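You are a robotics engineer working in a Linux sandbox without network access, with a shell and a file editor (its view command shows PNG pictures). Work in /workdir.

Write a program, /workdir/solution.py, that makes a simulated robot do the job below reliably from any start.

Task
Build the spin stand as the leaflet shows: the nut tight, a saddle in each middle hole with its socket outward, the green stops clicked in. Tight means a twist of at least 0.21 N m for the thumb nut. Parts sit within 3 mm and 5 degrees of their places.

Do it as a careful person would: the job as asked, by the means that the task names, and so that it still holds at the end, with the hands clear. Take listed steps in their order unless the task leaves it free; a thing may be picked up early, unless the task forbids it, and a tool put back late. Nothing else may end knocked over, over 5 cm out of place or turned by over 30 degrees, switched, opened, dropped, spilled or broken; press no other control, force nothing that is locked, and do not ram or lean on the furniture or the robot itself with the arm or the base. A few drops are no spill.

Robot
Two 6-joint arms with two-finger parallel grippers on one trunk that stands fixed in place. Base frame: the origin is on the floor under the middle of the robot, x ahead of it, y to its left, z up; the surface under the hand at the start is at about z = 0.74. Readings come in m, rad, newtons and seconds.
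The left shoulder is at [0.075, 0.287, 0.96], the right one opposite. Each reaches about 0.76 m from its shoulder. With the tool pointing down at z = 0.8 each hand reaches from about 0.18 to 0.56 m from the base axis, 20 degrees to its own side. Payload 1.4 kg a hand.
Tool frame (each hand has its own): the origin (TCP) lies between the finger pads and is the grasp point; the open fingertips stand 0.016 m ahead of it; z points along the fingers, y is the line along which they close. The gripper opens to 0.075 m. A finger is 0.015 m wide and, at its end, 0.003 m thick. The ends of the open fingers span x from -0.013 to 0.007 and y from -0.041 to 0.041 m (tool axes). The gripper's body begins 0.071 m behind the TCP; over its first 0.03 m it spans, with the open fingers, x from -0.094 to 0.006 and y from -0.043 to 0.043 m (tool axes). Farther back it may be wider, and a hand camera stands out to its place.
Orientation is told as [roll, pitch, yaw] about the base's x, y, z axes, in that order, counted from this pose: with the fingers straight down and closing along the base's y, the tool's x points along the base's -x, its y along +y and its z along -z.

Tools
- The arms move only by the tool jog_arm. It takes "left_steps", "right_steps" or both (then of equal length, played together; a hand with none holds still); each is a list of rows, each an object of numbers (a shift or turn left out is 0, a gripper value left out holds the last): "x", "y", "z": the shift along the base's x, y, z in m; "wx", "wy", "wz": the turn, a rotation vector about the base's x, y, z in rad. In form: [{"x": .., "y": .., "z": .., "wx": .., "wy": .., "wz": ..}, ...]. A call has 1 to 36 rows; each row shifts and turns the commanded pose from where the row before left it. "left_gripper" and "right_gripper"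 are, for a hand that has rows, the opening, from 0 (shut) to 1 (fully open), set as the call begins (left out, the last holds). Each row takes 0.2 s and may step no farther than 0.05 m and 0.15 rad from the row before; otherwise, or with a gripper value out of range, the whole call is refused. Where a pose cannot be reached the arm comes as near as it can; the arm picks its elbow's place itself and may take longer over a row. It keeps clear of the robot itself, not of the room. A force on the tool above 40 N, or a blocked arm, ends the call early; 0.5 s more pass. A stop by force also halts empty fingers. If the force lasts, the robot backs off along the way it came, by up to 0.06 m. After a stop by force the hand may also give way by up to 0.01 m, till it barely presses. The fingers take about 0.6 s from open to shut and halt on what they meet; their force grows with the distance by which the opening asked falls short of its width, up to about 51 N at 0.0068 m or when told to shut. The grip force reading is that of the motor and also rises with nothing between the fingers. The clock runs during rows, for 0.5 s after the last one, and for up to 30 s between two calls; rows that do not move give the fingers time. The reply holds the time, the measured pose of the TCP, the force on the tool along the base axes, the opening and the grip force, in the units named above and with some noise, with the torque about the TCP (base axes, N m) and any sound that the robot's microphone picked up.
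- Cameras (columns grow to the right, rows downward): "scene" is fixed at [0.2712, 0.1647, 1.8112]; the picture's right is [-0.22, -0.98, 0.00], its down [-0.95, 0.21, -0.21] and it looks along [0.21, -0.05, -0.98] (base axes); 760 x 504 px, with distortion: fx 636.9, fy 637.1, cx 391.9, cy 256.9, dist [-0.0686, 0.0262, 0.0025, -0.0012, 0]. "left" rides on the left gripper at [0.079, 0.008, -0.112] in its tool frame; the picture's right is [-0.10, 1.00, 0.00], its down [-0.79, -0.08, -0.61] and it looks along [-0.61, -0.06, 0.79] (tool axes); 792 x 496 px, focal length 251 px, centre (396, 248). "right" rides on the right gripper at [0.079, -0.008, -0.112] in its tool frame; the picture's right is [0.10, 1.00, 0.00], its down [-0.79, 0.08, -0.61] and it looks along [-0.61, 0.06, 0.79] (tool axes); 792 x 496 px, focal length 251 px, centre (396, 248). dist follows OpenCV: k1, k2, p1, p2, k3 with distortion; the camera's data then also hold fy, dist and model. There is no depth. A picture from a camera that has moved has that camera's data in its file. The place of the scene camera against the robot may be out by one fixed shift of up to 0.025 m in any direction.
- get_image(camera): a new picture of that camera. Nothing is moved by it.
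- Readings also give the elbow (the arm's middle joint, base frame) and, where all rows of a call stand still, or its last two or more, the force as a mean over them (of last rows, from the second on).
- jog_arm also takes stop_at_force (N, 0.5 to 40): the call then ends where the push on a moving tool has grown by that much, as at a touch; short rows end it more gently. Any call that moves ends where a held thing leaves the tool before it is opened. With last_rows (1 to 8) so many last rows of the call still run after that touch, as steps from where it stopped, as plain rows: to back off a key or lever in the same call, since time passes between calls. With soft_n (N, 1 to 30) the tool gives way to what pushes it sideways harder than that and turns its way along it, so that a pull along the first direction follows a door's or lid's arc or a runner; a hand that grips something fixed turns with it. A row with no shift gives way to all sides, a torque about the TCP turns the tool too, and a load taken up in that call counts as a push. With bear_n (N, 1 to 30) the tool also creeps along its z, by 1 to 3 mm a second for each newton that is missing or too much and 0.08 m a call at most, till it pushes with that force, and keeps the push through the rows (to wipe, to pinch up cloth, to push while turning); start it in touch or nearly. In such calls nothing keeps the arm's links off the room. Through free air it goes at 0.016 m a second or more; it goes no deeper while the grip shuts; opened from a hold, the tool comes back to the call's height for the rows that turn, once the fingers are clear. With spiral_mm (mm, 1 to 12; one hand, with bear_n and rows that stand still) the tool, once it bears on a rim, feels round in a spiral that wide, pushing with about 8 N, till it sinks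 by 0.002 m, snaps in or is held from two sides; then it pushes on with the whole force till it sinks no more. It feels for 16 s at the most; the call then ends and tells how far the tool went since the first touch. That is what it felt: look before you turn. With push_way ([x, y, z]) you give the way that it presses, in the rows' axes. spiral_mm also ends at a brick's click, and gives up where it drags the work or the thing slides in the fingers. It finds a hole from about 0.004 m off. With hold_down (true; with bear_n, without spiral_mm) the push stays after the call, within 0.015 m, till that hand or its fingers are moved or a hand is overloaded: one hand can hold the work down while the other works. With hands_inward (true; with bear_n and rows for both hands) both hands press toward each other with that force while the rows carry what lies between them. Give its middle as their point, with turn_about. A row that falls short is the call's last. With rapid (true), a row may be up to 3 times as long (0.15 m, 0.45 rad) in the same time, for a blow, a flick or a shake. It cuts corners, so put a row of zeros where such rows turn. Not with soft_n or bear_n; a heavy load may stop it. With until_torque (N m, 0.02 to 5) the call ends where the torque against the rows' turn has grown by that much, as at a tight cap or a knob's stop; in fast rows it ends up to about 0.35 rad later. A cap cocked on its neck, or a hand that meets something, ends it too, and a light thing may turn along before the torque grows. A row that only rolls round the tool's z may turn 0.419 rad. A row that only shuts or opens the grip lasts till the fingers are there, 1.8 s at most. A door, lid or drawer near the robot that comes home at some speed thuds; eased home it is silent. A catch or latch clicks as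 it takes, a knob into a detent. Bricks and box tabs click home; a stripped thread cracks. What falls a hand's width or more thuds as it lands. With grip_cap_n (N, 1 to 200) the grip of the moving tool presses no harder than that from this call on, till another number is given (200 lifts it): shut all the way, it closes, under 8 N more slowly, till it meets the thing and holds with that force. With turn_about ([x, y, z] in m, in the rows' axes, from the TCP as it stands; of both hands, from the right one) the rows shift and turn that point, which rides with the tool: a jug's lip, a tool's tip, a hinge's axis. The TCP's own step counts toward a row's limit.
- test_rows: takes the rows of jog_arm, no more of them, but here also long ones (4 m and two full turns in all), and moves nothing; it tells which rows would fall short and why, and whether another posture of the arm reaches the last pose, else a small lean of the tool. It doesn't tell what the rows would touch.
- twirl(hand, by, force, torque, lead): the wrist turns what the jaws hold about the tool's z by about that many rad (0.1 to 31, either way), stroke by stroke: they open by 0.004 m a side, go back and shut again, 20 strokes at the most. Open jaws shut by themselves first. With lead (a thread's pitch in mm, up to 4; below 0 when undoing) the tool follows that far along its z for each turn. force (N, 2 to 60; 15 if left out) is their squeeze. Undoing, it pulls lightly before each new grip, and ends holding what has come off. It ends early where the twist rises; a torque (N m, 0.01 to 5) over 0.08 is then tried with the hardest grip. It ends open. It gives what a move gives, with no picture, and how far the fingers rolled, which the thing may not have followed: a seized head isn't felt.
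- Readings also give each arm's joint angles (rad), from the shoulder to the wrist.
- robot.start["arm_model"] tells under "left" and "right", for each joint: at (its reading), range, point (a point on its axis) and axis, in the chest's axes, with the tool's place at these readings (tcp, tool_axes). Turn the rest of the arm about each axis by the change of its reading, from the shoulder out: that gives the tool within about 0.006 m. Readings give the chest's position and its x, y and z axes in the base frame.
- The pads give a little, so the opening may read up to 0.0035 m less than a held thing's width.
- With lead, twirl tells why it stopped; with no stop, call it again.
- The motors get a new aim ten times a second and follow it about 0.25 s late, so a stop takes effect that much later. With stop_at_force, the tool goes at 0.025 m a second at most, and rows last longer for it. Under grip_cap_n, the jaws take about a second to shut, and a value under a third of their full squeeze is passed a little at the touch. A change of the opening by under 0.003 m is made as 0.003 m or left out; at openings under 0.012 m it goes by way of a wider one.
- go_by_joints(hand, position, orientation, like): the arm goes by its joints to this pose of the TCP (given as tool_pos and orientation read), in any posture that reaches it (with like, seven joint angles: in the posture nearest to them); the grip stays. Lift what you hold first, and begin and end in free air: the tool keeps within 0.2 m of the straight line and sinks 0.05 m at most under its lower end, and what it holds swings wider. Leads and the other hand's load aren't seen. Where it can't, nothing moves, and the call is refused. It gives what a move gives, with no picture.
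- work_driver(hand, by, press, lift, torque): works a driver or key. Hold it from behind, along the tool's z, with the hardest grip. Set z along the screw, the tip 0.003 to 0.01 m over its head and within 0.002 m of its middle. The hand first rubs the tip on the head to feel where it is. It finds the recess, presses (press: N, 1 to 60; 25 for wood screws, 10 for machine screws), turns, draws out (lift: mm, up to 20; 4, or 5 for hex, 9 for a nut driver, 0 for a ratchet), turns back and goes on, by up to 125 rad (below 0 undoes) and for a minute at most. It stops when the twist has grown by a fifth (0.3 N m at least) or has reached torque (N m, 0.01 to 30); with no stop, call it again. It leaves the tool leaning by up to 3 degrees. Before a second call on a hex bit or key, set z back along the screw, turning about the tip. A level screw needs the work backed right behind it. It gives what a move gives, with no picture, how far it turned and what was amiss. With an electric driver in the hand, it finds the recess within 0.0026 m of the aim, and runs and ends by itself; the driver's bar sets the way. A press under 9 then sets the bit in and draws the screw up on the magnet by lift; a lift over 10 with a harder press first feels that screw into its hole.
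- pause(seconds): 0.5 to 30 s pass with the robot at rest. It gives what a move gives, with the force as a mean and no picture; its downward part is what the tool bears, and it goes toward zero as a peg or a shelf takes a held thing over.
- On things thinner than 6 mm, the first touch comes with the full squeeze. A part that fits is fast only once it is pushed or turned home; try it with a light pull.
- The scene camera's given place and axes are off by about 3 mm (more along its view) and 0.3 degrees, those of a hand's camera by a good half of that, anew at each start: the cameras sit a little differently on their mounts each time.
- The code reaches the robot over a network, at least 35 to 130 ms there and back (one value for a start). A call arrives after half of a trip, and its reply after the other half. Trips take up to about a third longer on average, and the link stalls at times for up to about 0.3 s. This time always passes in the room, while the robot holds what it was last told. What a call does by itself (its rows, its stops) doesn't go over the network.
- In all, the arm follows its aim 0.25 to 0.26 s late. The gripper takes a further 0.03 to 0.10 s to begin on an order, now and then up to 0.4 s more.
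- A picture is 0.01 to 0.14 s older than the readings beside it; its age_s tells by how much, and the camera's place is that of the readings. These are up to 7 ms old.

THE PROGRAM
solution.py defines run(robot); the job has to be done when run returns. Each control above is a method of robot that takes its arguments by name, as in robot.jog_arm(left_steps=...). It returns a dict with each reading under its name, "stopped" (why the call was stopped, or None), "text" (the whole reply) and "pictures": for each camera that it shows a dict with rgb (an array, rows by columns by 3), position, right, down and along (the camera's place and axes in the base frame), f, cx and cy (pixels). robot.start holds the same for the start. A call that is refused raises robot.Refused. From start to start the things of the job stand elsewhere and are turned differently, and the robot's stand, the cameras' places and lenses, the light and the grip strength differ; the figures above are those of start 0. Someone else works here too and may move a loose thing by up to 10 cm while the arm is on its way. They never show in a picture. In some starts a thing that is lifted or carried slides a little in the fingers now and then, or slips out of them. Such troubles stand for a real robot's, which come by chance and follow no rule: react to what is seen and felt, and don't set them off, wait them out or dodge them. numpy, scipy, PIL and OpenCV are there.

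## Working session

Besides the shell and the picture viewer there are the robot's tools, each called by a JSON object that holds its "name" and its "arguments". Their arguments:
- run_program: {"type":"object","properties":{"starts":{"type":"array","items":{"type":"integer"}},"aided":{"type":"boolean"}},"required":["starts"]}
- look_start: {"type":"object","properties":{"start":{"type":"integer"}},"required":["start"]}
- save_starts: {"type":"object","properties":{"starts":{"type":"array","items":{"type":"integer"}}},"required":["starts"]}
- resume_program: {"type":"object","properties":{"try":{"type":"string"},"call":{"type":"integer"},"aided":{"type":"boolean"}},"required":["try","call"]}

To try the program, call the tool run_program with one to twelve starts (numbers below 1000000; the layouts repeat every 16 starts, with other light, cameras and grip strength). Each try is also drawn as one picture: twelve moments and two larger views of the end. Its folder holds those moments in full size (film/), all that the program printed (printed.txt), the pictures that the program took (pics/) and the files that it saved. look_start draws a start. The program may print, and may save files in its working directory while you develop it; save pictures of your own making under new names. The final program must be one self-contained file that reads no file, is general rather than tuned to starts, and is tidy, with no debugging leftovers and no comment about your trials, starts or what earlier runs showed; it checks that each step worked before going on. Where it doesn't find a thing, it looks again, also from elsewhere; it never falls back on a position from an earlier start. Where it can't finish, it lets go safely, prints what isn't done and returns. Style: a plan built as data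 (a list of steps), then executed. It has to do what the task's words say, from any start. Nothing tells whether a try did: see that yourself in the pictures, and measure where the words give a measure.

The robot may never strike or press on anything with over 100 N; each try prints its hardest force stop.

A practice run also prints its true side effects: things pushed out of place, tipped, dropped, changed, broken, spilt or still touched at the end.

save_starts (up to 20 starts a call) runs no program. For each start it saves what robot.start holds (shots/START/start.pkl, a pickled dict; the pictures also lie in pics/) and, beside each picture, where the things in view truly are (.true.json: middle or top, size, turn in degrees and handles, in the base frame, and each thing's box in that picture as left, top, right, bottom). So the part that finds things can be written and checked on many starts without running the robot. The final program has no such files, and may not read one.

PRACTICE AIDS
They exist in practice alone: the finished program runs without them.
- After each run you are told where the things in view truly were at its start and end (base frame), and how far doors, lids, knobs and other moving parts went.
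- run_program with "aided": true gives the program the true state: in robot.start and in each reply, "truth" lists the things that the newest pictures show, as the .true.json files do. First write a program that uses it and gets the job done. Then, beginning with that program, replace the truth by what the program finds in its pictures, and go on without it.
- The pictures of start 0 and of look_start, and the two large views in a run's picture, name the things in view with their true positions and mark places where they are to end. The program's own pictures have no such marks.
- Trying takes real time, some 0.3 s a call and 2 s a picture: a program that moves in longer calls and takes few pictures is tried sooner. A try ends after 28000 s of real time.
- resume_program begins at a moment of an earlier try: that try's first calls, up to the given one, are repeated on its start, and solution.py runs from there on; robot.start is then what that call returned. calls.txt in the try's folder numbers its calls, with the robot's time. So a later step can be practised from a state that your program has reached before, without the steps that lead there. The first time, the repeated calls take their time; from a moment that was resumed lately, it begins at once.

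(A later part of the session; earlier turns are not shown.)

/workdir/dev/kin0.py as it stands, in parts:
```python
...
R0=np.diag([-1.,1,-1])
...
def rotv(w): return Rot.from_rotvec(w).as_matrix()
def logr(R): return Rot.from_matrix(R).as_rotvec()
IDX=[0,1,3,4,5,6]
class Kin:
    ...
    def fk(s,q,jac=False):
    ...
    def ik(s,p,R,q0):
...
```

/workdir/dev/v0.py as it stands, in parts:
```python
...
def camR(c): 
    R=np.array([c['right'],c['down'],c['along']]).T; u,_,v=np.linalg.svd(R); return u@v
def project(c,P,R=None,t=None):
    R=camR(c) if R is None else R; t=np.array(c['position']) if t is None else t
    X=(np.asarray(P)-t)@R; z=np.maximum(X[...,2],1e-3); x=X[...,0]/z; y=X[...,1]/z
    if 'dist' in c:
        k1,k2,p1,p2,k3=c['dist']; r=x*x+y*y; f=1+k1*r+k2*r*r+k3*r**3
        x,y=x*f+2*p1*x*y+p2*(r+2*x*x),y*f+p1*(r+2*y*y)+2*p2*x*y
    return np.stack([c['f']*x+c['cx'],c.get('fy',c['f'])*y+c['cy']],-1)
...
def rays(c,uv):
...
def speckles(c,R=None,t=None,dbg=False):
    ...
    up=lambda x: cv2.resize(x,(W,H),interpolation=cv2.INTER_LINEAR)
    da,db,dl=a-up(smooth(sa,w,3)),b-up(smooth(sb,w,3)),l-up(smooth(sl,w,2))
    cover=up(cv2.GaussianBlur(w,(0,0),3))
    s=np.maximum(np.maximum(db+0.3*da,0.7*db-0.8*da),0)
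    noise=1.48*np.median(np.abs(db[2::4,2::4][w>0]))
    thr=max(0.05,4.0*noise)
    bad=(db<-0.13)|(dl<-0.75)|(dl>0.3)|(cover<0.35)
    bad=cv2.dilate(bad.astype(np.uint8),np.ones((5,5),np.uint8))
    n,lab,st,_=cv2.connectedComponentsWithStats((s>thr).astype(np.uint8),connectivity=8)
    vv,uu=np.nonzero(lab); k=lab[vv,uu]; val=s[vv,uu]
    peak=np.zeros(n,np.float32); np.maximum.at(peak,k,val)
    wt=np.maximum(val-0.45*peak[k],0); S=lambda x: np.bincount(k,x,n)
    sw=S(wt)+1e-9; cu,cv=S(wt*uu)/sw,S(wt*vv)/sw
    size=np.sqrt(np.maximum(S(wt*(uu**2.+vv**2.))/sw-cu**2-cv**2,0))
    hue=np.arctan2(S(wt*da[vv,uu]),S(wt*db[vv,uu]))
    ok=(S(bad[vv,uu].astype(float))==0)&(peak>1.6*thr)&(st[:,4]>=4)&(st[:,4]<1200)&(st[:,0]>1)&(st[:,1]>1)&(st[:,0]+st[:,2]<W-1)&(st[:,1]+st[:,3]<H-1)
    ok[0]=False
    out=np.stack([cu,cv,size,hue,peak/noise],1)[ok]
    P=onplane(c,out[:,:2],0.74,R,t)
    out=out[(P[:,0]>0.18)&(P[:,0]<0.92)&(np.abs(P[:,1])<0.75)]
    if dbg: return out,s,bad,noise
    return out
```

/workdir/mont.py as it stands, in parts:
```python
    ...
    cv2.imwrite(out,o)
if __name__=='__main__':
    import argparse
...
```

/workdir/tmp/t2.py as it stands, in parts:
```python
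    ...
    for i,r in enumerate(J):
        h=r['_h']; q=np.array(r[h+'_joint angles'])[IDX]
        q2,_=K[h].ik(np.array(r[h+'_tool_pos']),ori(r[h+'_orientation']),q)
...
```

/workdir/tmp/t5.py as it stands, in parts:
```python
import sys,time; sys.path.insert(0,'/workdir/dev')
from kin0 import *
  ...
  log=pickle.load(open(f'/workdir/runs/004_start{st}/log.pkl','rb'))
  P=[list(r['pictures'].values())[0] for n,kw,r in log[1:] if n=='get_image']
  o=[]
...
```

View /workdir/tmp/a.png

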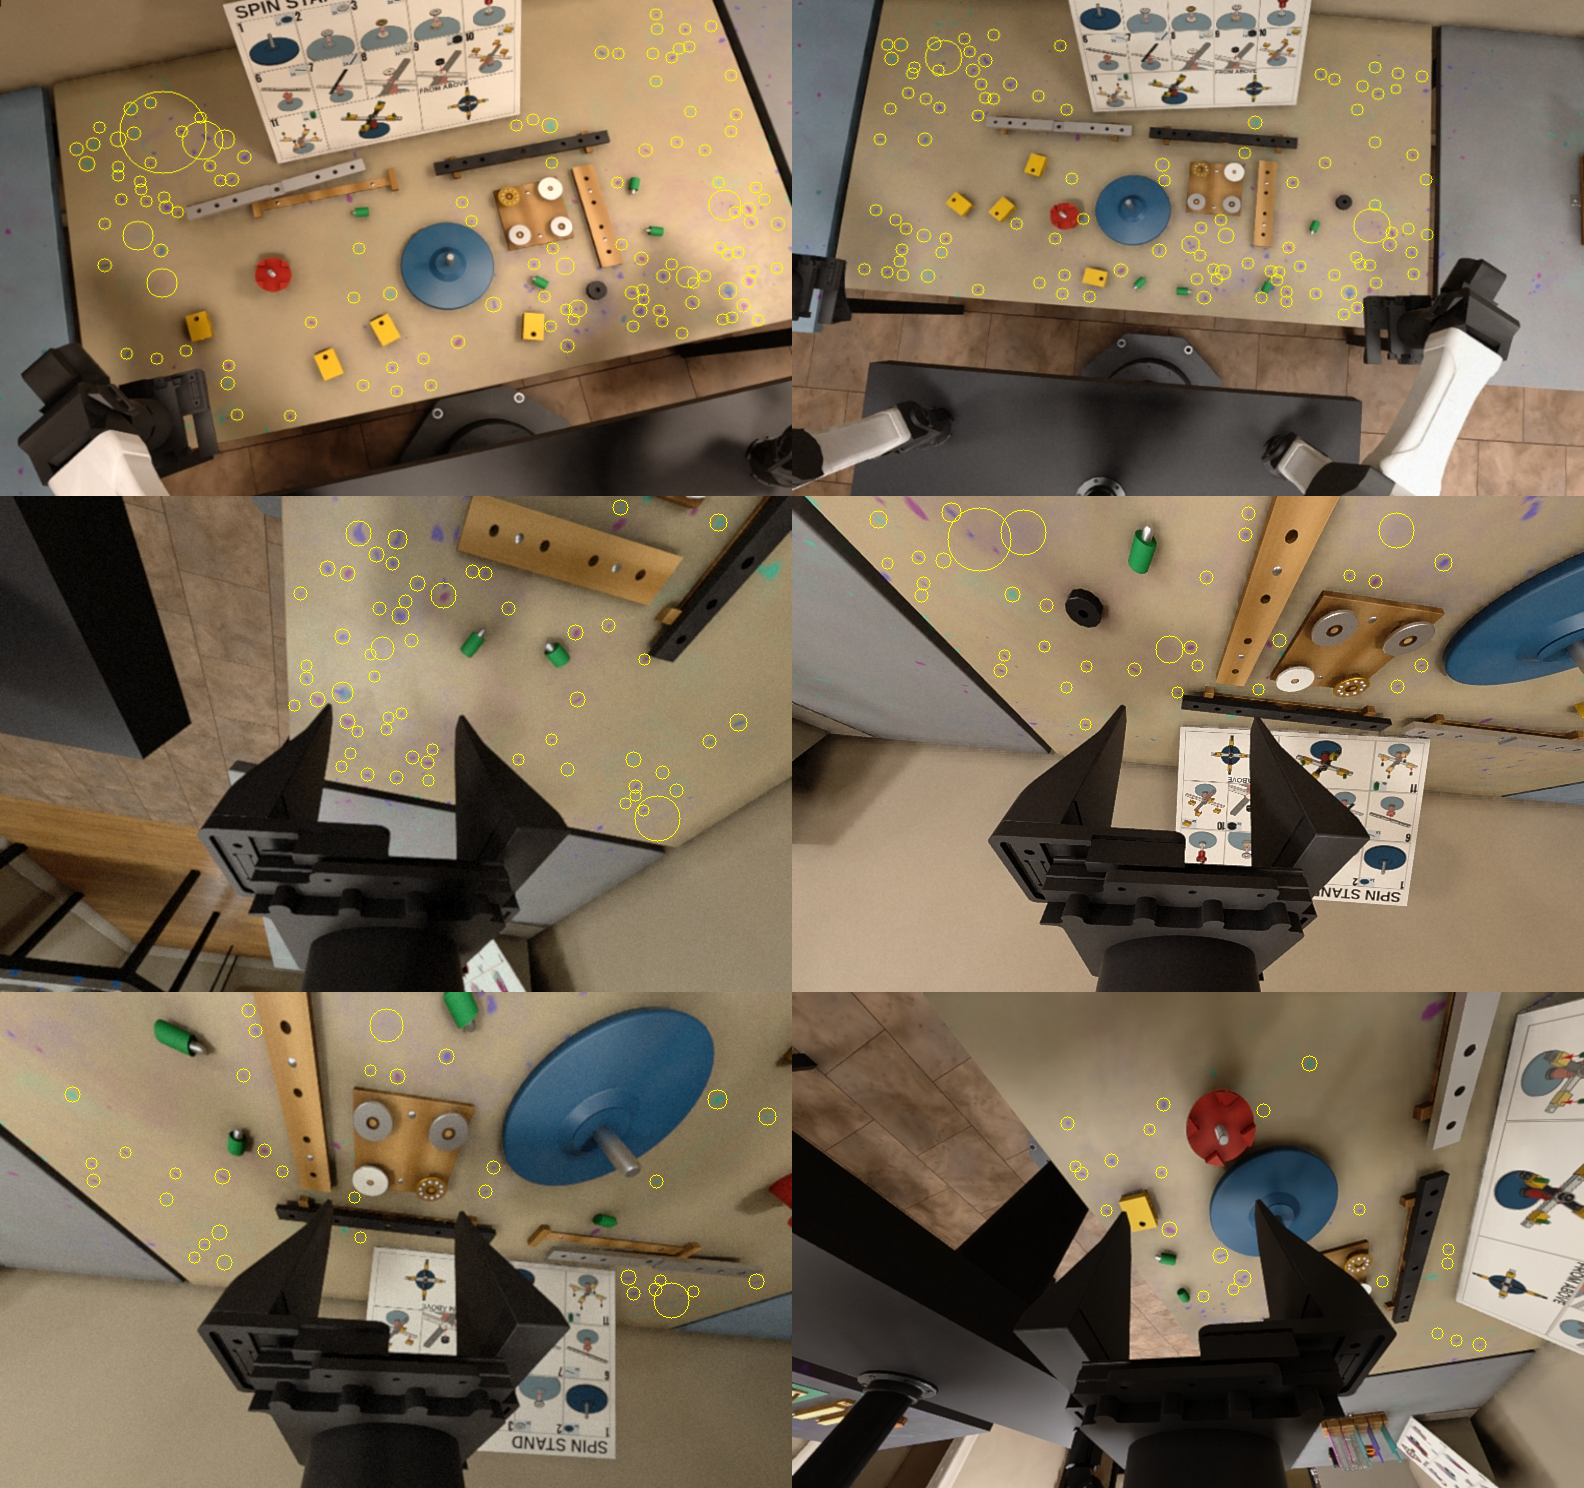

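```bash
cd /workdir; python3 - <<'EOF'
s=open('dev/v0.py').read()
s=s.replace("""    n,lab,st,_=cv2.connectedComponentsWithStats((s>thr).astype(np.uint8),connectivity=8)
""","""    s=s-cv2.blur(cv2.morphologyEx(s,cv2.MORPH_OPEN,np.ones((15,15),np.uint8)),(7,7))
    top=cv2.dilate(s,np.ones((9,9),np.uint8))
    n,lab,st,_=cv2.connectedComponentsWithStats(((s>0.45*top)&(top>thr)).astype(np.uint8),connectivity=4)
""")
s=s.replace("(peak>1.6*thr)","(peak>1.3*thr)&(peak>=tops*0.999)").replace("    wt=np.maximum(val-0.45","    tops=np.zeros(n,np.float32); np.maximum.at(tops,k,top[vv,uu])\n    wt=np.maximum(val-0.45")
open('dev/v0.py','w').write(s)
EOF
cat > dev/ba0.py <<'EOF'
import sys,time; sys.path.insert(0,'/workdir/dev')
from kin0 import *
from v0 import *
from scipy.spatial import cKDTree
from scipy.optimize import least_squares
import scipy.sparse as sp
def skew(v): 
    v=np.asarray(v); z=np.zeros(v.shape[:-1]); return np.stack([np.stack([z,-v[...,2],v[...,1]],-1),np.stack([v[...,2],z,-v[...,0]],-1),np.stack([-v[...,1],v[...,0],z],-1)],-2)
def pj(R,t,P):
    X=(P-t)@R; z=X[:,2]; xy=X[:,:2]/z[:,None]
    D=np.zeros((len(P),2,3)); D[:,0,0]=D[:,1,1]=1/z; D[:,:,2]=-xy/z[:,None]
    JP=D@R.T
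    return xy,np.concatenate([-JP,JP@skew(P-t)],2),JP[:,:,:2],z
def L3(L): return np.c_[L,np.full(len(L),0.74)]
def register(ray,f,R,t,L,C,N=4000,rng=np.random.default_rng(0)):
    tree=cKDTree(L); Lc=np.linalg.cholesky(C); Ci=np.linalg.inv(C)
    S=rng.standard_normal((N,6))@Lc.T; S[0]=0
    d=ray@R.T
    D=np.einsum('nij,kj->nki',Rot.from_rotvec(S[:,3:]).as_matrix(),d); T=t+S[:,:3]
    k=(0.74-T[:,2:3])/np.minimum(D[...,2],-1e-3)
    P=T[:,None,:2]+D[...,:2]*k[...,None]
    dist=tree.query(P.reshape(-1,2),distance_upper_bound=0.03)[0].reshape(N,-1)
    sc=np.exp(-0.5*(dist/(0.018*k*np.linalg.norm(ray,axis=1)))**2).sum(1)
    best=None
    for i in np.argsort(-sc)[:25]:
        x=S[i].copy()
        for sig in (6,5,4,3,2,1.5,1.2,1.2):
            xy,J,_,z=pj(rotv(x[3:])@R,t+x[:3],L3(L)); v=np.nonzero(z>0.03)[0]
            dd,j=cKDTree(xy[v]).query(ray[:,:2]); j=v[j]; dd*=f
            w=1/(1+(dd/sig)**2)**2*(f/sig)**2
            H=np.einsum('n,nia,nib->ab',w,J[j],J[j])+Ci
            x+=np.linalg.solve(H,np.einsum('n,nia,ni->a',w,J[j],ray[:,:2]-xy[j])-Ci@x)
        s=np.exp(-0.5*(dd/1.5)**2).sum()-0.1*x@Ci@x
        if best is None or s>best[0]: best=(s,x,(dd<2.5).sum())
    x=best[1]
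    return rotv(x[3:])@R,t+x[:3],best[2]
def load(run):
    log=pickle.load(open(f'/workdir/runs/{run}/log.pkl','rb')); st=log[0][2]
    K={h:Kin(st,h) for h in ['left','right']}; V=[]; last=st; prevq={}; dq={}
    for n,kw,r in log[1:]:
        if n!='get_image':
            last=r
            if '_h' in r: dq[r['_h']]=r['_qc']-prevq.get(r['_h'],r['_qc']); prevq[r['_h']]=r['_qc']
            continue
        h=kw['camera']; c=r['pictures'][h]; B=speckles(c)
        v=dict(h=h,B=B,ray=rays(c,B[:,:2]),f=c['f'],R0=camR(c),t0=np.array(c['position']))
        if h!='scene':
            c0=st['pictures'][h]; q0=K[h].at; p0,Rs=K[h].fk(q0); Rtc=Rs.T@camR(c0); off=Rs.T@(c0['position']-p0)
            Rt=v['R0']@Rtc.T; pt=v['t0']-Rt@off
            v['q']=K[h].ik(pt,Rt,np.array(last[h+'_joint angles'])[IDX])[0]; v['Rtc']=Rtc; v['off']=off; v['dq']=dq.get(h); v['qc']=prevq.get(h); v['F']=np.r_[last[h+'_force'],last[h+'_torque']]
        v['R'],v['t']=v['R0'],v['t0']; V.append(v)
    return K,V
def plane(v):
    d=v['ray']@v['R'].T; k=(0.74-v['t'][2])/np.minimum(d[:,2],-1e-3); return v['t'][:2]+d[:,:2]*k[:,None],k
def bundle(V,L,gate,iters=4):
    for it in range(iters):
        rows=[];cols=[];vals=[];res=[];m=0; nv=len(V); cnt=np.zeros(len(L)); allr=[]
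        for i,v in enumerate(V):
            xy,J,JL,z=pj(v['R'],v['t'],L3(L)); vis=np.nonzero(z>0.03)[0]
            dd,j=cKDTree(xy[vis]).query(v['ray'][:,:2]); j=vis[j]; dd*=v['f']
            sig=0.35+0.1*v['B'][:,2]
            ok=dd<gate*sig; v['n']=ok.sum(); v['un']=~ok; v['rms']=np.sqrt(np.mean(dd[ok]**2)) if ok.any() else 9
            w=(v['f']/sig/np.sqrt(1+(dd/sig/1.5)**2))[ok]; j=j[ok]; np.add.at(cnt,j,1); n=len(j)
            r=(v['ray'][ok,:2]-xy[j])*w[:,None]
            A=np.concatenate([J[j],JL[j]],2)*w[:,None,None]; v['H']=np.einsum('nia,nib->ab',A[...,:6],A[...,:6])
            cc=np.concatenate([np.tile(6*i+np.arange(6),(n,1)),6*nv+2*j[:,None]+np.arange(2)],1)
            rows.append(np.repeat(m+np.arange(2*n),8)); cols.append(np.repeat(cc,2,0).ravel()); vals.append(A.ravel()); res.append(r.ravel()); m+=2*n
            pw=1/np.array([.003,.003,.004,.005,.005,.005]) if v['h']=='scene' else 1/np.array([.05,.05,.05,.3,.3,.3])
            rows.append(m+np.arange(6)); cols.append(6*i+np.arange(6)); vals.append(pw); res.append(pw*np.r_[v['t0']-v['t'],logr(v['R0']@v['R'].T)]); m+=6
        A=sp.csr_matrix((np.concatenate(vals),(np.concatenate(rows),np.concatenate(cols))),(m,6*nv+2*len(L)))
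        H=(A.T@A).toarray(); H[np.diag_indices_from(H)]+=1
        x=np.linalg.solve(H,A.T@np.concatenate(res))
        for i,v in enumerate(V): v['t']=v['t']+x[6*i:6*i+3]; v['R']=rotv(x[6*i+3:6*i+6])@v['R']
        L=L+x[6*nv:].reshape(-1,2)
    return L,cnt
def solve(run):
    K,V=load(run); L=plane(V[0])[0]
    for v in V[1:]:
        J=K[v['h']].fk(v['q'],True); Jc=J[2].copy(); Jc[:3]-=skew(v['t0']-J[0])@Jc[3:]
        C=Jc@np.diag(np.array([.015,.015,.02,.04,.04,.04])**2)@Jc.T+np.diag([.004]*3+[.005]*3)**2
        v['R'],v['t'],v['n']=register(v['ray'],v['f'],v['R0'],v['t0'],L,C,3000)
    print([v['n'] for v in V[1:]])
    V=[V[0]]+[v for v in V[1:] if v['n']>=7]
    for rep in range(3):
        L,cnt=bundle(V,L,6); L=L[cnt>=2]
        P=np.vstack([plane(v)[0][v['un']&(plane(v)[1]<0.3)] for v in V[1:]]); tr=cKDTree(P); used=np.zeros(len(P),bool); new=[]
        for i in range(len(P)):
            nb=[k for k in tr.query_ball_point(P[i],0.0015) if not used[k]]
            if len(nb)>=3: used[nb]=True; new.append(P[nb].mean(0))
        if new: L=np.vstack([L,new])
    L,cnt=bundle(V,L,4,6)
    print(run,len(L),[v['n'] for v in V],np.round([v['rms'] for v in V],2))
    pickle.dump((K,V,L),open(f'/workdir/tmp/ba_{run}.pkl','wb'))
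if __name__=='__main__':
    for r in sys.argv[1:]: solve(r)
EOF
export OMP_NUM_THREADS=1; time (python3 dev/ba0.py 004_start0 004_start1 & python3 dev/ba0.py 004_start2 004_start12; wait) | sed 's/np.int64(\([0-9]*\))/\1/g'
```

```text
[37, 29, 53, 47, 22, 31, 29, 38, 18, 15, 67, 73, 69, 62, 23, 44, 41, 39, 59, 39, 29, 31, 31, 31, 29, 30, 30, 32, 31, 34, 33, 32, 36, 32, 35, 32, 31, 30, 33, 31, 32, 33, 33, 30, 32, 31, 44, 10, 18, 38, 27, 25, 24, 23, 38, 29, 36, 14, 23, 34, 17, 32, 33, 14, 77, 13, 30, 44]
004_start0 177 [134, 38, 33, 60, 60, 28, 38, 35, 44, 24, 17, 80, 90, 86, 80, 37, 55, 48, 48, 70, 53, 36, 40, 39, 39, 38, 37, 39, 41, 40, 41, 42, 39, 45, 39, 45, 40, 37, 40, 42, 39, 38, 45, 42, 37, 41, 40, 52, 12, 20, 45, 28, 27, 27, 32, 44, 39, 45, 17, 25, 42, 19, 40, 43, 21, 85, 16, 35, 50] [0.38 0.28 0.24 0.22 0.36 0.52 0.47 0.3  0.52 0.41 0.31 0.25 0.37 0.23
 0.31 0.96 0.32 0.6  0.31 0.26 0.36 0.87 0.31 0.37 0.2  0.2  0.25 0.17
 0.3  0.38 0.4  0.18 0.18 0.42 0.26 0.69 0.51 0.28 0.2  0.4  0.27 0.26
 0.4  0.69 0.27 0.24 0.35 0.7  0.18 0.42 0.74 0.52 0.6  0.5  0.6  0.31
 0.43 0.68 0.21 0.49 0.61 0.32 0.25 0.41 0.16 0.36 0.67 0.47 0.51]
[19, 53, 37, 54, 18, 50, 41, 38, 25, 28, 16, 16, 21, 27, 17, 30, 37, 22, 53, 24, 32, 37, 26, 26, 24, 25, 25, 25, 26, 27, 24, 24, 30, 25, 25, 24, 29, 28, 24, 26, 26, 26, 25, 26, 25, 28, 36, 30, 49, 25, 13, 42, 8, 19, 39, 16, 11, 40, 37, 30, 5, 26, 43, 35, 38, 32, 22, 38]
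004_start1 160 [114, 29, 77, 58, 74, 28, 69, 64, 55, 39, 41, 22, 26, 26, 43, 21, 48, 53, 34, 76, 25, 46, 49, 44, 43, 39, 42, 40, 41, 41, 43, 42, 40, 45, 42, 42, 38, 44, 44, 39, 41, 40, 40, 39, 40, 41, 44, 48, 42, 63, 35, 18, 58, 17, 32, 46, 20, 17, 56, 45, 45, 35, 56, 38, 53, 47, 41, 60] [0.31 0.21 0.24 0.73 0.57 0.14 0.26 0.43 0.21 0.18 0.44 0.2  0.24 0.21
 0.18 0.26 0.4  0.21 0.16 0.39 0.21 0.44 0.24 0.11 0.1  0.08 0.11 0.09
 0.07 0.09 0.09 0.09 0.08 0.1  0.09 0.07 0.09 0.13 0.11 0.1  0.1  0.09
 0.11 0.11 0.11 0.1  0.1  0.33 0.7  0.16 0.39 0.49 0.26 0.16 0.25 0.45
 0.72 0.25 0.6  0.24 0.23 0.21 0.28 0.25 0.45 0.4  0.43 0.55]
[27, 37, 21, 18, 33, 25, 22, 14, 47, 22, 23, 9, 15, 42, 28, 51, 27, 19, 41, 54, 46, 37, 31, 33, 32, 32, 21, 34, 32, 33, 32, 31, 30, 21, 33, 34, 31, 32, 27, 30, 31, 32, 32, 32, 32, 35, 28, 83, 45, 15, 36, 26, 56, 31, 51, 28, 52, 35, 34, 50, 54, 33, 46, 61, 30, 33, 54, 45]
004_start2 175 [119, 37, 50, 39, 28, 45, 35, 33, 22, 56, 28, 31, 25, 37, 54, 42, 68, 33, 22, 63, 79, 57, 51, 48, 48, 44, 45, 44, 50, 47, 46, 46, 47, 50, 49, 47, 51, 45, 49, 41, 46, 48, 51, 45, 47, 46, 49, 43, 94, 50, 22, 48, 28, 62, 45, 58, 32, 64, 39, 39, 57, 58, 34, 51, 68, 34, 37, 60, 60] [0.25 0.23 0.3  0.21 0.39 0.28 0.28 0.45 0.68 0.44 0.27 0.22 0.14 0.2
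 0.44 0.27 0.26 0.16 0.25 0.3  0.21 0.27 0.21 0.54 0.4  0.16 0.13 0.19
 0.17 0.41 0.15 0.45 0.17 0.92 0.2  0.78 0.25 0.35 0.38 0.24 0.3  0.23
 0.65 0.12 0.19 0.58 0.46 0.84 0.37 0.56 0.25 0.26 0.43 0.42 0.56 0.23
 0.59 0.26 0.28 0.23 0.55 0.38 0.45 0.33 0.36 0.34 0.38 0.49 0.25]
[27, 35, 19, 29, 8, 12, 27, 8, 40, 21, 25, 8, 9, 5, 30, 10, 14, 12, 8, 10, 38, 11, 14, 12, 12, 12, 12, 11, 11, 12, 12, 13, 11, 12, 14, 12, 10, 12, 11, 11, 12, 13, 12, 12, 12, 12, 28, 33, 41, 23, 40, 37, 30, 44, 64, 19, 40, 27, 27, 24, 41, 32, 16, 33, 48, 36, 22, 15]
004_start12 179 [126, 57, 84, 43, 35, 40, 29, 52, 34, 59, 43, 62, 30, 23, 50, 25, 56, 15, 32, 29, 90, 47, 41, 47, 46, 45, 48, 43, 44, 45, 50, 46, 45, 45, 54, 47, 39, 46, 47, 45, 46, 49, 46, 45, 47, 45, 35, 41, 50, 25, 43, 45, 35, 50, 69, 23, 55, 31, 30, 29, 47, 36, 20, 36, 62, 38, 24, 26] [0.4  0.29 0.26 0.23 1.07 0.25 0.31 0.37 0.15 0.33 0.22 0.35 0.31 0.45
 0.28 0.28 0.51 0.94 0.22 0.15 0.35 0.41 0.15 0.23 0.2  0.17 0.4  0.22
 0.2  0.21 0.28 0.13 0.29 0.19 0.17 0.21 0.3  0.24 0.2  0.21 0.27 0.26
 0.19 0.23 0.22 0.23 0.38 0.59 0.6  0.43 0.45 0.6  0.35 0.45 0.45 0.71
 0.51 0.49 0.26 0.45 1.06 0.31 0.19 0.31 0.33 0.32 0.25 0.18]
real	0m28.421s
user	0m47.947s
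sys	0m2.385s
```

```bash
cd /workdir; cat > tmp/t6.py <<'EOF'
import sys; sys.path.insert(0,'/workdir/dev')
from ba0 import *
np.set_printoptions(precision=1,suppress=True,linewidth=200)
run=sys.argv[1]
K,V,L=pickle.load(open(f'/workdir/tmp/ba_{run}.pkl','rb'))
for i,v in enumerate(V[1:]):
    h=v['h']; Rt=v['R']@v['Rtc'].T; pt=v['t']-Rt@v['off']
    q,ok=K[h].ik(pt,Rt,v['q']); p0,Rr=K[h].fk(v['q'])
    sd=np.sqrt(np.diag(np.linalg.inv(v['H'])))*1000
    if i<int(sys.argv[2]): print(i,h[0],'q',np.array2string(v['q'],precision=2),'dq',(q-v['q'])*1000,'dir',np.sign(v['dq'].round(3)).astype(int),'tcp',(pt-p0)*1000,np.degrees(logr(Rt@Rr.T)),'sd %.1f %.1f'%(np.linalg.norm(sd[:3]),np.linalg.norm(sd[3:])))
EOF
python3 tmp/t6.py 004_start1 48
```

```text
0 r q [ 0.94  0.51  1.55  0.71  1.47 -0.08] dq [-15.5  14.8 -12.1  47.9  47.9   8.8] dir [ 1  1 -1 -1 -1  1] tcp [  6.3 -15.5  -5. ] [-3.8 -0.2 -2.3] sd 0.8 2.7
1 r q [0.09 0.36 1.66 1.21 1.73 0.07] dq [-24.4  23.8 -46.2  43.9  29.4  11.1] dir [-1 -1  1  1  1  1] tcp [  2.4 -11.4   5.3] [-1.8  1.  -1.8] sd 0.5 1.5
2 r q [ 0.07  0.32  1.91  0.57  1.35 -0.08] dq [-20.   28.1 -42.5  55.3  22.9  15.8] dir [-1 -1  1 -1 -1 -1] tcp [  0.1 -10.5  -1. ] [-1.1  2.5 -2.4] sd 0.4 1.4
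3 r q [0.09 0.19 1.91 1.04 1.58 0.  ] dq [-29.7  21.4 -36.1  41.2  27.9   8. ] dir [ 1 -1  1  1  1  1] tcp [  1.1 -12.2   3.8] [-1.7  1.4 -2.1] sd 0.5 1.4
4 r q [0.27 0.39 1.74 0.7  1.96 0.52] dq [-18.2  13.5 -26.5  36.6  25.4  10.6] dir [ 1  1 -1 -1  1  1] tcp [  0.6 -11.1   1.9] [-1.5  0.8 -2. ] sd 0.9 2.7
5 r q [0.31 0.08 2.12 0.64 1.7  0.07] dq [-32.1  13.9 -21.   36.5  27.1   5.2] dir [ 1 -1  1 -1 -1 -1] tcp [  0.5 -14.4   1.1] [-1.8  1.2 -2.6] sd 0.4 1.3
6 r q [ 0.24  0.16  2.12  0.41  1.53 -0.01] dq [-26.9  18.1 -27.2  44.1  21.8   9.3] dir [-1  1 -1 -1 -1 -1] tcp [  0.6 -12.9  -1. ] [-1.3  1.8 -2.6] sd 0.4 1.3
7 r q [-0.01  0.59  1.36  1.11  1.7  -0.09] dq [-18.9  35.4 -68.6  62.   21.   18.1] dir [-1  1 -1  1  1 -1] tcp [  1.  -10.1   4.2] [-1.1  1.5 -2.2] sd 0.5 1.4
8 r q [-0.03  0.84  1.    1.16  1.7   0.01] dq [ -14.2   53.7 -105.7   83.1   20.5   19.5] dir [-1  1 -1  1 -1  1] tcp [ 1.1 -9.1  3.1] [-1.   1.7 -2.1] sd 0.7 2.2
9 r q [ 0.37  0.71  1.06  1.08  1.37 -0.61] dq [-15.   48.7 -86.2  81.   33.2  17. ] dir [ 1 -1  1 -1 -1 -1] tcp [  2.6 -12.   -0.7] [-2.4  1.9 -2.3] sd 0.7 2.0
10 r q [1.04 0.71 1.3  0.82 1.66 0.02] dq [-14.5  16.3  -8.   42.2  47.2   9.4] dir [ 1 -1  1 -1  1  1] tcp [  7.1 -15.7  -5.4] [-3.7 -0.7 -2.1] sd 1.0 3.3
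11 r q [ 0.7   0.64  1.22  1.4   1.16 -1.64] dq [-13.4  39.6 -59.6  62.2  52.5  25.2] dir [-1 -1 -1  1 -1 -1] tcp [  7.  -12.9  -1. ] [-4.3  0.3 -1.7] sd 1.3 4.2
12 r q [ 0.92  0.52  1.43  0.72  1.54 -0.02] dq [-18.   18.  -15.8  49.4  41.8   8.1] dir [ 1 -1  1 -1  1  1] tcp [  6.9 -15.6  -6.3] [-3.5  0.3 -2.5] sd 0.8 2.3
13 r q [ 0.79  0.74  1.02  1.33  1.47 -0.03] dq [-15.6  21.9 -35.8  54.6  54.3  20.3] dir [-1  1 -1  1 -1 -1] tcp [  6.3 -14.3   0.5] [-3.9 -0.4 -2.1] sd 0.8 2.2
14 r q [ 0.72  1.02  0.72  1.01  1.58 -0.01] dq [-13.   40.2 -69.5  72.   39.6  12.7] dir [-1  1 -1 -1  1  1] tcp [  4.4 -13.6  -3.5] [-3.   0.6 -2.2] sd 0.6 1.9
15 r q [ 0.59  0.75  1.21  1.33  1.44 -1.51] dq [-14.6  43.6 -70.8  63.5  48.1  21.9] dir [-1 -1  1  1 -1 -1] tcp [  7.2 -12.1   1.8] [-3.7  0.2 -1.6] sd 0.7 2.4
16 r q [ 0.55  0.67  1.17  1.15  1.48 -0.04] dq [-14.2  28.6 -48.7  61.8  41.3  16.1] dir [-1 -1 -1 -1  1  1] tcp [  2.8 -12.6   0.4] [-3.2  1.  -2. ] sd 0.5 1.4
17 r q [0.25 0.37 1.6  0.89 1.82 0.57] dq [-20.   16.7 -29.8  43.   26.9  13.8] dir [-1 -1  1 -1  1  1] tcp [  0.1 -12.3   1.2] [-1.6  1.2 -2.3] sd 0.9 2.6
18 r q [ 0.18  0.02  2.11  0.86  1.48 -0.04] dq [-28.1  18.3 -26.6  42.7  29.4   5.8] dir [-1 -1  1 -1 -1 -1] tcp [ -0.6 -12.1   1.9] [-1.9  1.7 -2.2] sd 0.5 1.5
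19 r q [ 0.46  0.74  1.07  0.77  1.6  -0.  ] dq [-14.2  33.4 -60.8  65.2  27.3  14.7] dir [ 1  1 -1 -1  1  1] tcp [  2.8 -11.5  -2.3] [-1.7  1.5 -2.4] sd 0.8 2.0
20 r q [0.43 0.45 1.67 0.87 1.97 1.17] dq [-12.9  11.5 -18.5  36.   37.5  15.9] dir [-1 -1  1  1  1  1] tcp [  1.2 -11.6   1. ] [-2.4  0.3 -1.8] sd 0.5 1.7
21 r q [ 0.59  0.7   1.08  1.14  1.53 -0.12] dq [-19.   26.8 -48.6  60.5  43.   16.9] dir [ 1  1 -1  1 -1 -1] tcp [  4.4 -14.9   0.8] [-3.1  0.7 -2.5] sd 0.6 1.6
22 r q [0.51 0.61 1.35 0.88 1.72 0.44] dq [-19.2  19.8 -32.   48.6  36.5  14.6] dir [1 0 0 0 0 0] tcp [  3.2 -14.4  -0.8] [-2.5  0.9 -2.5] sd 0.5 1.4
23 r q [0.47 0.61 1.35 0.88 1.72 0.44] dq [-13.8  20.6 -33.8  49.5  34.6  14.7] dir [-1  0  0  0  0  0] tcp [  1.7 -12.   -0.6] [-2.4  1.  -2.1] sd 0.5 1.4
24 r q [0.44 0.61 1.35 0.88 1.72 0.44] dq [-13.6  20.  -32.6  48.2  34.4  15.6] dir [-1  0  0  0  0  0] tcp [  1.4 -11.8  -0.6] [-2.3  1.  -2.2] sd 0.6 1.8
25 r q [0.47 0.61 1.36 0.88 1.72 0.44] dq [-18.8  20.4 -33.2  49.3  34.4  14.2] dir [1 0 0 0 0 0] tcp [  2.6 -14.   -0.7] [-2.4  1.  -2.4] sd 0.5 1.5
26 r q [0.47 0.63 1.36 0.87 1.72 0.44] dq [-16.7  17.6 -34.   49.7  35.7  14.4] dir [0 1 0 0 0 0] tcp [  2.5 -13.1   0.8] [-2.4  0.8 -2.3] sd 0.5 1.6
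27 r q [0.47 0.61 1.35 0.87 1.72 0.44] dq [-17.3  20.7 -33.1  48.4  34.2  13.9] dir [ 0 -1  0  0  0  0] tcp [  2.4 -13.4  -0.9] [-2.3  1.  -2.3] sd 0.5 1.4
28 r q [0.47 0.59 1.34 0.88 1.72 0.44] dq [-17.9  19.2 -30.7  47.   34.1  14.1] dir [ 0 -1  0  0  0  0] tcp [  2.3 -13.7  -1. ] [-2.3  1.  -2.4] sd 0.5 1.5
29 r q [0.47 0.6  1.35 0.87 1.72 0.44] dq [-17.7  17.3 -32.5  48.5  34.8  14.5] dir [0 1 0 0 0 0] tcp [  2.5 -13.6   0.4] [-2.3  0.8 -2.4] sd 0.5 1.4
30 r q [0.47 0.6  1.39 0.87 1.72 0.44] dq [-18.3  17.2 -31.8  47.9  35.4  14.8] dir [0 0 1 0 0 0] tcp [  2.7 -13.7   0.5] [-2.3  0.8 -2.4] sd 0.5 1.6
31 r q [0.47 0.6  1.36 0.88 1.72 0.44] dq [-18.   19.9 -33.8  49.6  34.7  15.2] dir [ 0  0 -1  0  0  0] tcp [  2.5 -13.7  -0.3] [-2.3  1.  -2.4] sd 0.5 1.5
32 r q [0.47 0.61 1.32 0.88 1.72 0.44] dq [-16.6  19.  -35.8  49.9  34.6  15.6] dir [ 0  0 -1  0  0  0] tcp [  2.7 -13.    0.3] [-2.2  0.9 -2.4] sd 0.5 1.3
33 r q [0.47 0.6  1.35 0.88 1.72 0.44] dq [-16.8  20.3 -34.2  49.8  35.1  15.1] dir [0 0 1 0 0 0] tcp [  2.3 -13.2  -0.4] [-2.4  1.  -2.4] sd 0.5 1.5
34 r q [0.47 0.6  1.35 0.93 1.72 0.44] dq [-16.4  19.4 -34.8  49.7  35.8  15.2] dir [0 0 0 1 0 0] tcp [  2.4 -12.9   0.5] [-2.4  0.8 -2.3] sd 0.6 1.7
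35 r q [0.47 0.61 1.35 0.89 1.72 0.44] dq [-19.2  18.6 -33.6  49.7  34.4  14.1] dir [ 0  0  0 -1  0  0] tcp [  2.7 -14.2   0.2] [-2.3  0.9 -2.4] sd 0.5 1.6
36 r q [0.47 0.61 1.34 0.85 1.72 0.44] dq [-18.2  18.2 -32.5  48.8  34.1  14.6] dir [ 0  0  0 -1  0  0] tcp [  2.5 -13.8  -0.2] [-2.2  0.9 -2.4] sd 0.5 1.3
37 r q [0.47 0.6  1.35 0.86 1.72 0.44] dq [-18.8  19.3 -33.3  47.5  34.7  15.2] dir [0 0 0 1 0 0] tcp [  3.1 -13.9  -0.3] [-2.3  0.9 -2.5] sd 0.5 1.3
38 r q [0.47 0.61 1.35 0.88 1.78 0.44] dq [-18.   17.9 -30.6  45.8  34.   14.5] dir [0 0 0 0 1 0] tcp [  2.4 -13.6  -0.1] [-2.2  0.8 -2.4] sd 0.5 1.5
39 r q [0.47 0.6  1.35 0.87 1.73 0.44] dq [-15.9  19.6 -33.6  49.3  36.8  14.9] dir [ 0  0  0  0 -1  0] tcp [  2.3 -13.1  -0.2] [-2.4  0.9 -2.3] sd 0.5 1.4
40 r q [0.47 0.6  1.35 0.88 1.7  0.44] dq [-18.2  19.6 -33.2  49.4  37.2  15.1] dir [ 0  0  0  0 -1  0] tcp [  2.8 -14.1  -0.5] [-2.5  0.9 -2.5] sd 0.5 1.4
41 r q [0.47 0.6  1.35 0.88 1.72 0.44] dq [-18.2  19.6 -32.9  48.9  34.3  15. ] dir [0 0 0 0 1 0] tcp [  2.5 -13.7  -0.5] [-2.3  1.  -2.4] sd 0.5 1.5
42 r q [0.47 0.6  1.35 0.88 1.72 0.5 ] dq [-15.9  18.9 -32.8  48.4  35.   14.7] dir [0 0 0 0 0 1] tcp [  2.3 -12.9  -0.4] [-2.3  0.9 -2.3] sd 0.6 1.7
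43 r q [0.47 0.6  1.36 0.88 1.72 0.45] dq [-15.4  20.  -32.9  49.   35.1  16.5] dir [ 0  0  0  0  0 -1] tcp [  2.  -12.6  -0.6] [-2.3  1.  -2.3] sd 0.5 1.5
44 r q [0.47 0.6  1.36 0.87 1.72 0.41] dq [-14.8  21.2 -35.7  50.   34.7  16.2] dir [ 0  0  0  0  0 -1] tcp [  2.2 -12.2  -0.4] [-2.3  1.  -2.3] sd 0.5 1.4
45 r q [0.47 0.6  1.35 0.88 1.72 0.43] dq [-16.9  18.3 -32.   48.6  34.7  14.5] dir [0 0 0 0 0 1] tcp [  2.2 -13.3  -0.2] [-2.3  0.9 -2.3] sd 0.5 1.4
46 l q [0.95 0.51 1.53 0.58 1.56 0.06] dq [ 24.  -53.   58.6 -83.1  -2.6  31.1] dir [ 1  1 -1 -1 -1  1] tcp [ -8.1 -11.5  12.1] [-4.2 -1.7  0.1] sd 0.7 2.2
47 l q [ 0.7   0.63  1.4   0.75  1.13 -0.54] dq [   5.   -61.1   78.  -104.2  -12.8   24.5] dir [-1  1 -1  1 -1 -1] tcp [ 0.1 -7.  10.8] [-3.7 -2.6  0.6] sd 0.7 1.9
```

```bash
cd /workdir; cat > tmp/t7.py <<'EOF'
import sys; sys.path.insert(0,'/workdir/dev')
from ba0 import *
np.set_printoptions(precision=1,suppress=True,linewidth=220)
def frames(k,q):
    R=np.eye(3); t=np.zeros(3); A=[];P=[];Rs=[]
    for i in range(6):
        A.append(R@k.ax[i]); P.append(R@k.pt[i]+t)
        r=rotv(k.ax[i]*(q[i]-k.at[i])); t=t+R@(k.pt[i]-r@k.pt[i]); R=R@r
    return np.array(A),np.array(P),R@k.tcp+t,R@k.R
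def feats(k,v):
    q=v['q']; A,P,p,R=frames(k,q); c=v['t0']; F={}
    tw=lambda a,pt: np.r_[np.cross(a,c-pt),a]
    J=[tw(A[i],P[i]) for i in range(6)]
    F['off']=J
    F['he']=[np.r_[R[:,i],0,0,0] for i in range(3)]
    F['her']=[np.r_[0,0,0,R[:,i]] for i in range(3)]
    F['base']=[np.r_[np.eye(3)[i],0,0,0] for i in range(3)]
    F['baser']=[tw(np.eye(3)[i],P[0]) for i in range(2)]
    F['scale']=[np.r_[c-P[0],0,0,0]]
    # gravity moments
    ms=[(1.2,(P[1]+P[2])/2,1),(1.0,(P[2]+P[3])/2,2),(0.45,P[3],3),(0.4,P[4]*.5+P[5]*.5,4),(0.7,P[5]+R[:,2]*0.03,5)]
    M=[sum((np.cross(x-P[j],[0,0,-9.81*m]) for m,x,i in ms if i>=j),np.zeros(3)) for j in range(6)]
    tau=[M[j]@A[j] for j in range(6)]
    F['grav']=[J[j]*tau[j] for j in range(1,5)]
    F['gravx']=[tw(M[j]-A[j]*tau[j],P[j]) for j in (0,3,4,5)]
    F['gsign']=[J[j]*np.tanh(tau[j]/0.1) for j in (3,4)]
    d=np.sign(v['dq'].round(3))
    F['dir']=[J[j]*d[j] for j in range(6)]
    F['lag']=[J[j]*(v['qc']-q)[j]*100 for j in range(6)]
    F['gain']=[J[j]*(q[j]-[0.3,.5,1.4,1,1.57,0][j]) for j in range(6)]
    F['quad']=[J[j]*(q[j]-[0.3,.5,1.4,1,1.57,0][j])**2 for j in range(6)]
    F['sin']=[J[j]*f(q[j]) for j in range(6) for f in (np.sin,np.cos)]
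    F['sin2']=[J[j]*f(2*q[j]) for j in range(6) for f in (np.sin,np.cos)]
    u=lambda x:x/np.linalg.norm(x)
    F['len']=[np.r_[u(P[2]-P[1]),0,0,0],np.r_[u(P[3]-P[2]),0,0,0],np.r_[u(np.cross(A[3],A[4])),0,0,0]]
    F['twist']=[tw(u(np.cross(A[0],A[1])),P[1]),tw(u(P[2]-P[1]),P[2]),tw(u(np.cross(A[1],P[2]-P[1])),P[2]),tw(u(P[3]-P[2]),P[3]),tw(u(np.cross(A[1],P[3]-P[2])),P[3]),tw(u(np.cross(A[3],A[4])),P[4]),tw(u(np.cross(A[4],A[5])),P[5])]
    return F,p
D=[]
for run in ['004_start0','004_start1','004_start2','004_start12']:
    K,V,L=pickle.load(open(f'/workdir/tmp/ba_{run}.pkl','rb'))
    for h in ['right','left']:
        vs=[v for v in V[1:] if v['h']==h and (np.abs(v['dq'])>1e-4).sum()>3]
        D.append((run,h,[(feats(K[h],v),np.r_[v['t']-v['t0'],logr(v['R']@v['R0'].T)],v) for v in vs]))
def fit(names,show=False):
    E=[]
    for run,h,d in D:
        A=[np.array(sum((F[n] for n in names),[])).T for (F,p),e,v in d]
        W=np.diag(1/np.array([.001]*3+[.003]*3))
        AA=np.vstack([W@a for a in A]); b=np.concatenate([W@e for _,e,v in d])
        H=AA.T@AA+np.eye(AA.shape[1])/0.05**2
        x=np.linalg.solve(H,AA.T@b)
        for i,a in enumerate(A):
            wa=W@a; xi=np.linalg.solve(H-wa.T@wa,AA.T@b-wa.T@W@d[i][1]); r=d[i][1]-a@xi
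            E.append(np.r_[r[:3]+np.cross(r[3:],d[i][0][1]-d[i][2]['t0']),r[3:]])
        if show:
            i=0; s=''
            for n in names: m=len(d[0][0][0][n]); s+=f'{n}{x[i:i+m]*1000} '; i+=m
            print(run[4:],h[0],s)
    E=np.array(E)*1000
    print(names,'LOO',np.round(np.sqrt((E**2).mean(0)),2).tolist())
if __name__=='__main__':
    b=['off','he','base','scale']
    fit(b)
    for n in ['her','baser','grav','gravx','gsign','dir','lag','gain','sin','sin2','len','twist']: fit(b+[n])
EOF
python3 tmp/t7.py
```

```text
['off', 'he', 'base', 'scale'] LOO [1.37, 1.16, 1.37, 6.88, 6.55, 3.2]
['off', 'he', 'base', 'scale', 'her'] LOO [1.33, 1.13, 1.38, 7.03, 6.81, 3.2]
['off', 'he', 'base', 'scale', 'baser'] LOO [1.35, 0.98, 0.94, 3.1, 6.23, 2.83]
['off', 'he', 'base', 'scale', 'grav'] LOO [1.36, 1.15, 1.37, 6.48, 6.32, 3.18]
['off', 'he', 'base', 'scale', 'gravx'] LOO [1.35, 1.18, 1.37, 6.5, 6.29, 3.23]
['off', 'he', 'base', 'scale', 'gsign'] LOO [1.29, 1.16, 1.38, 6.66, 6.32, 3.17]
['off', 'he', 'base', 'scale', 'dir'] LOO [1.48, 1.21, 1.41, 6.96, 6.23, 2.77]
['off', 'he', 'base', 'scale', 'lag'] LOO [1.51, 1.25, 1.47, 7.06, 6.54, 2.73]
['off', 'he', 'base', 'scale', 'gain'] LOO [1.35, 1.17, 1.39, 6.5, 6.36, 3.07]
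['off', 'he', 'base', 'scale', 'sin'] LOO [1.38, 1.2, 1.43, 6.66, 6.69, 3.15]
['off', 'he', 'base', 'scale', 'sin2'] LOO [1.4, 1.25, 1.45, 6.97, 6.73, 3.19]
['off', 'he', 'base', 'scale', 'len'] LOO [1.36, 1.2, 1.37, 6.88, 6.54, 3.2]
['off', 'he', 'base', 'scale', 'twist'] LOO [1.35, 1.2, 1.36, 6.86, 7.03, 2.76]
```

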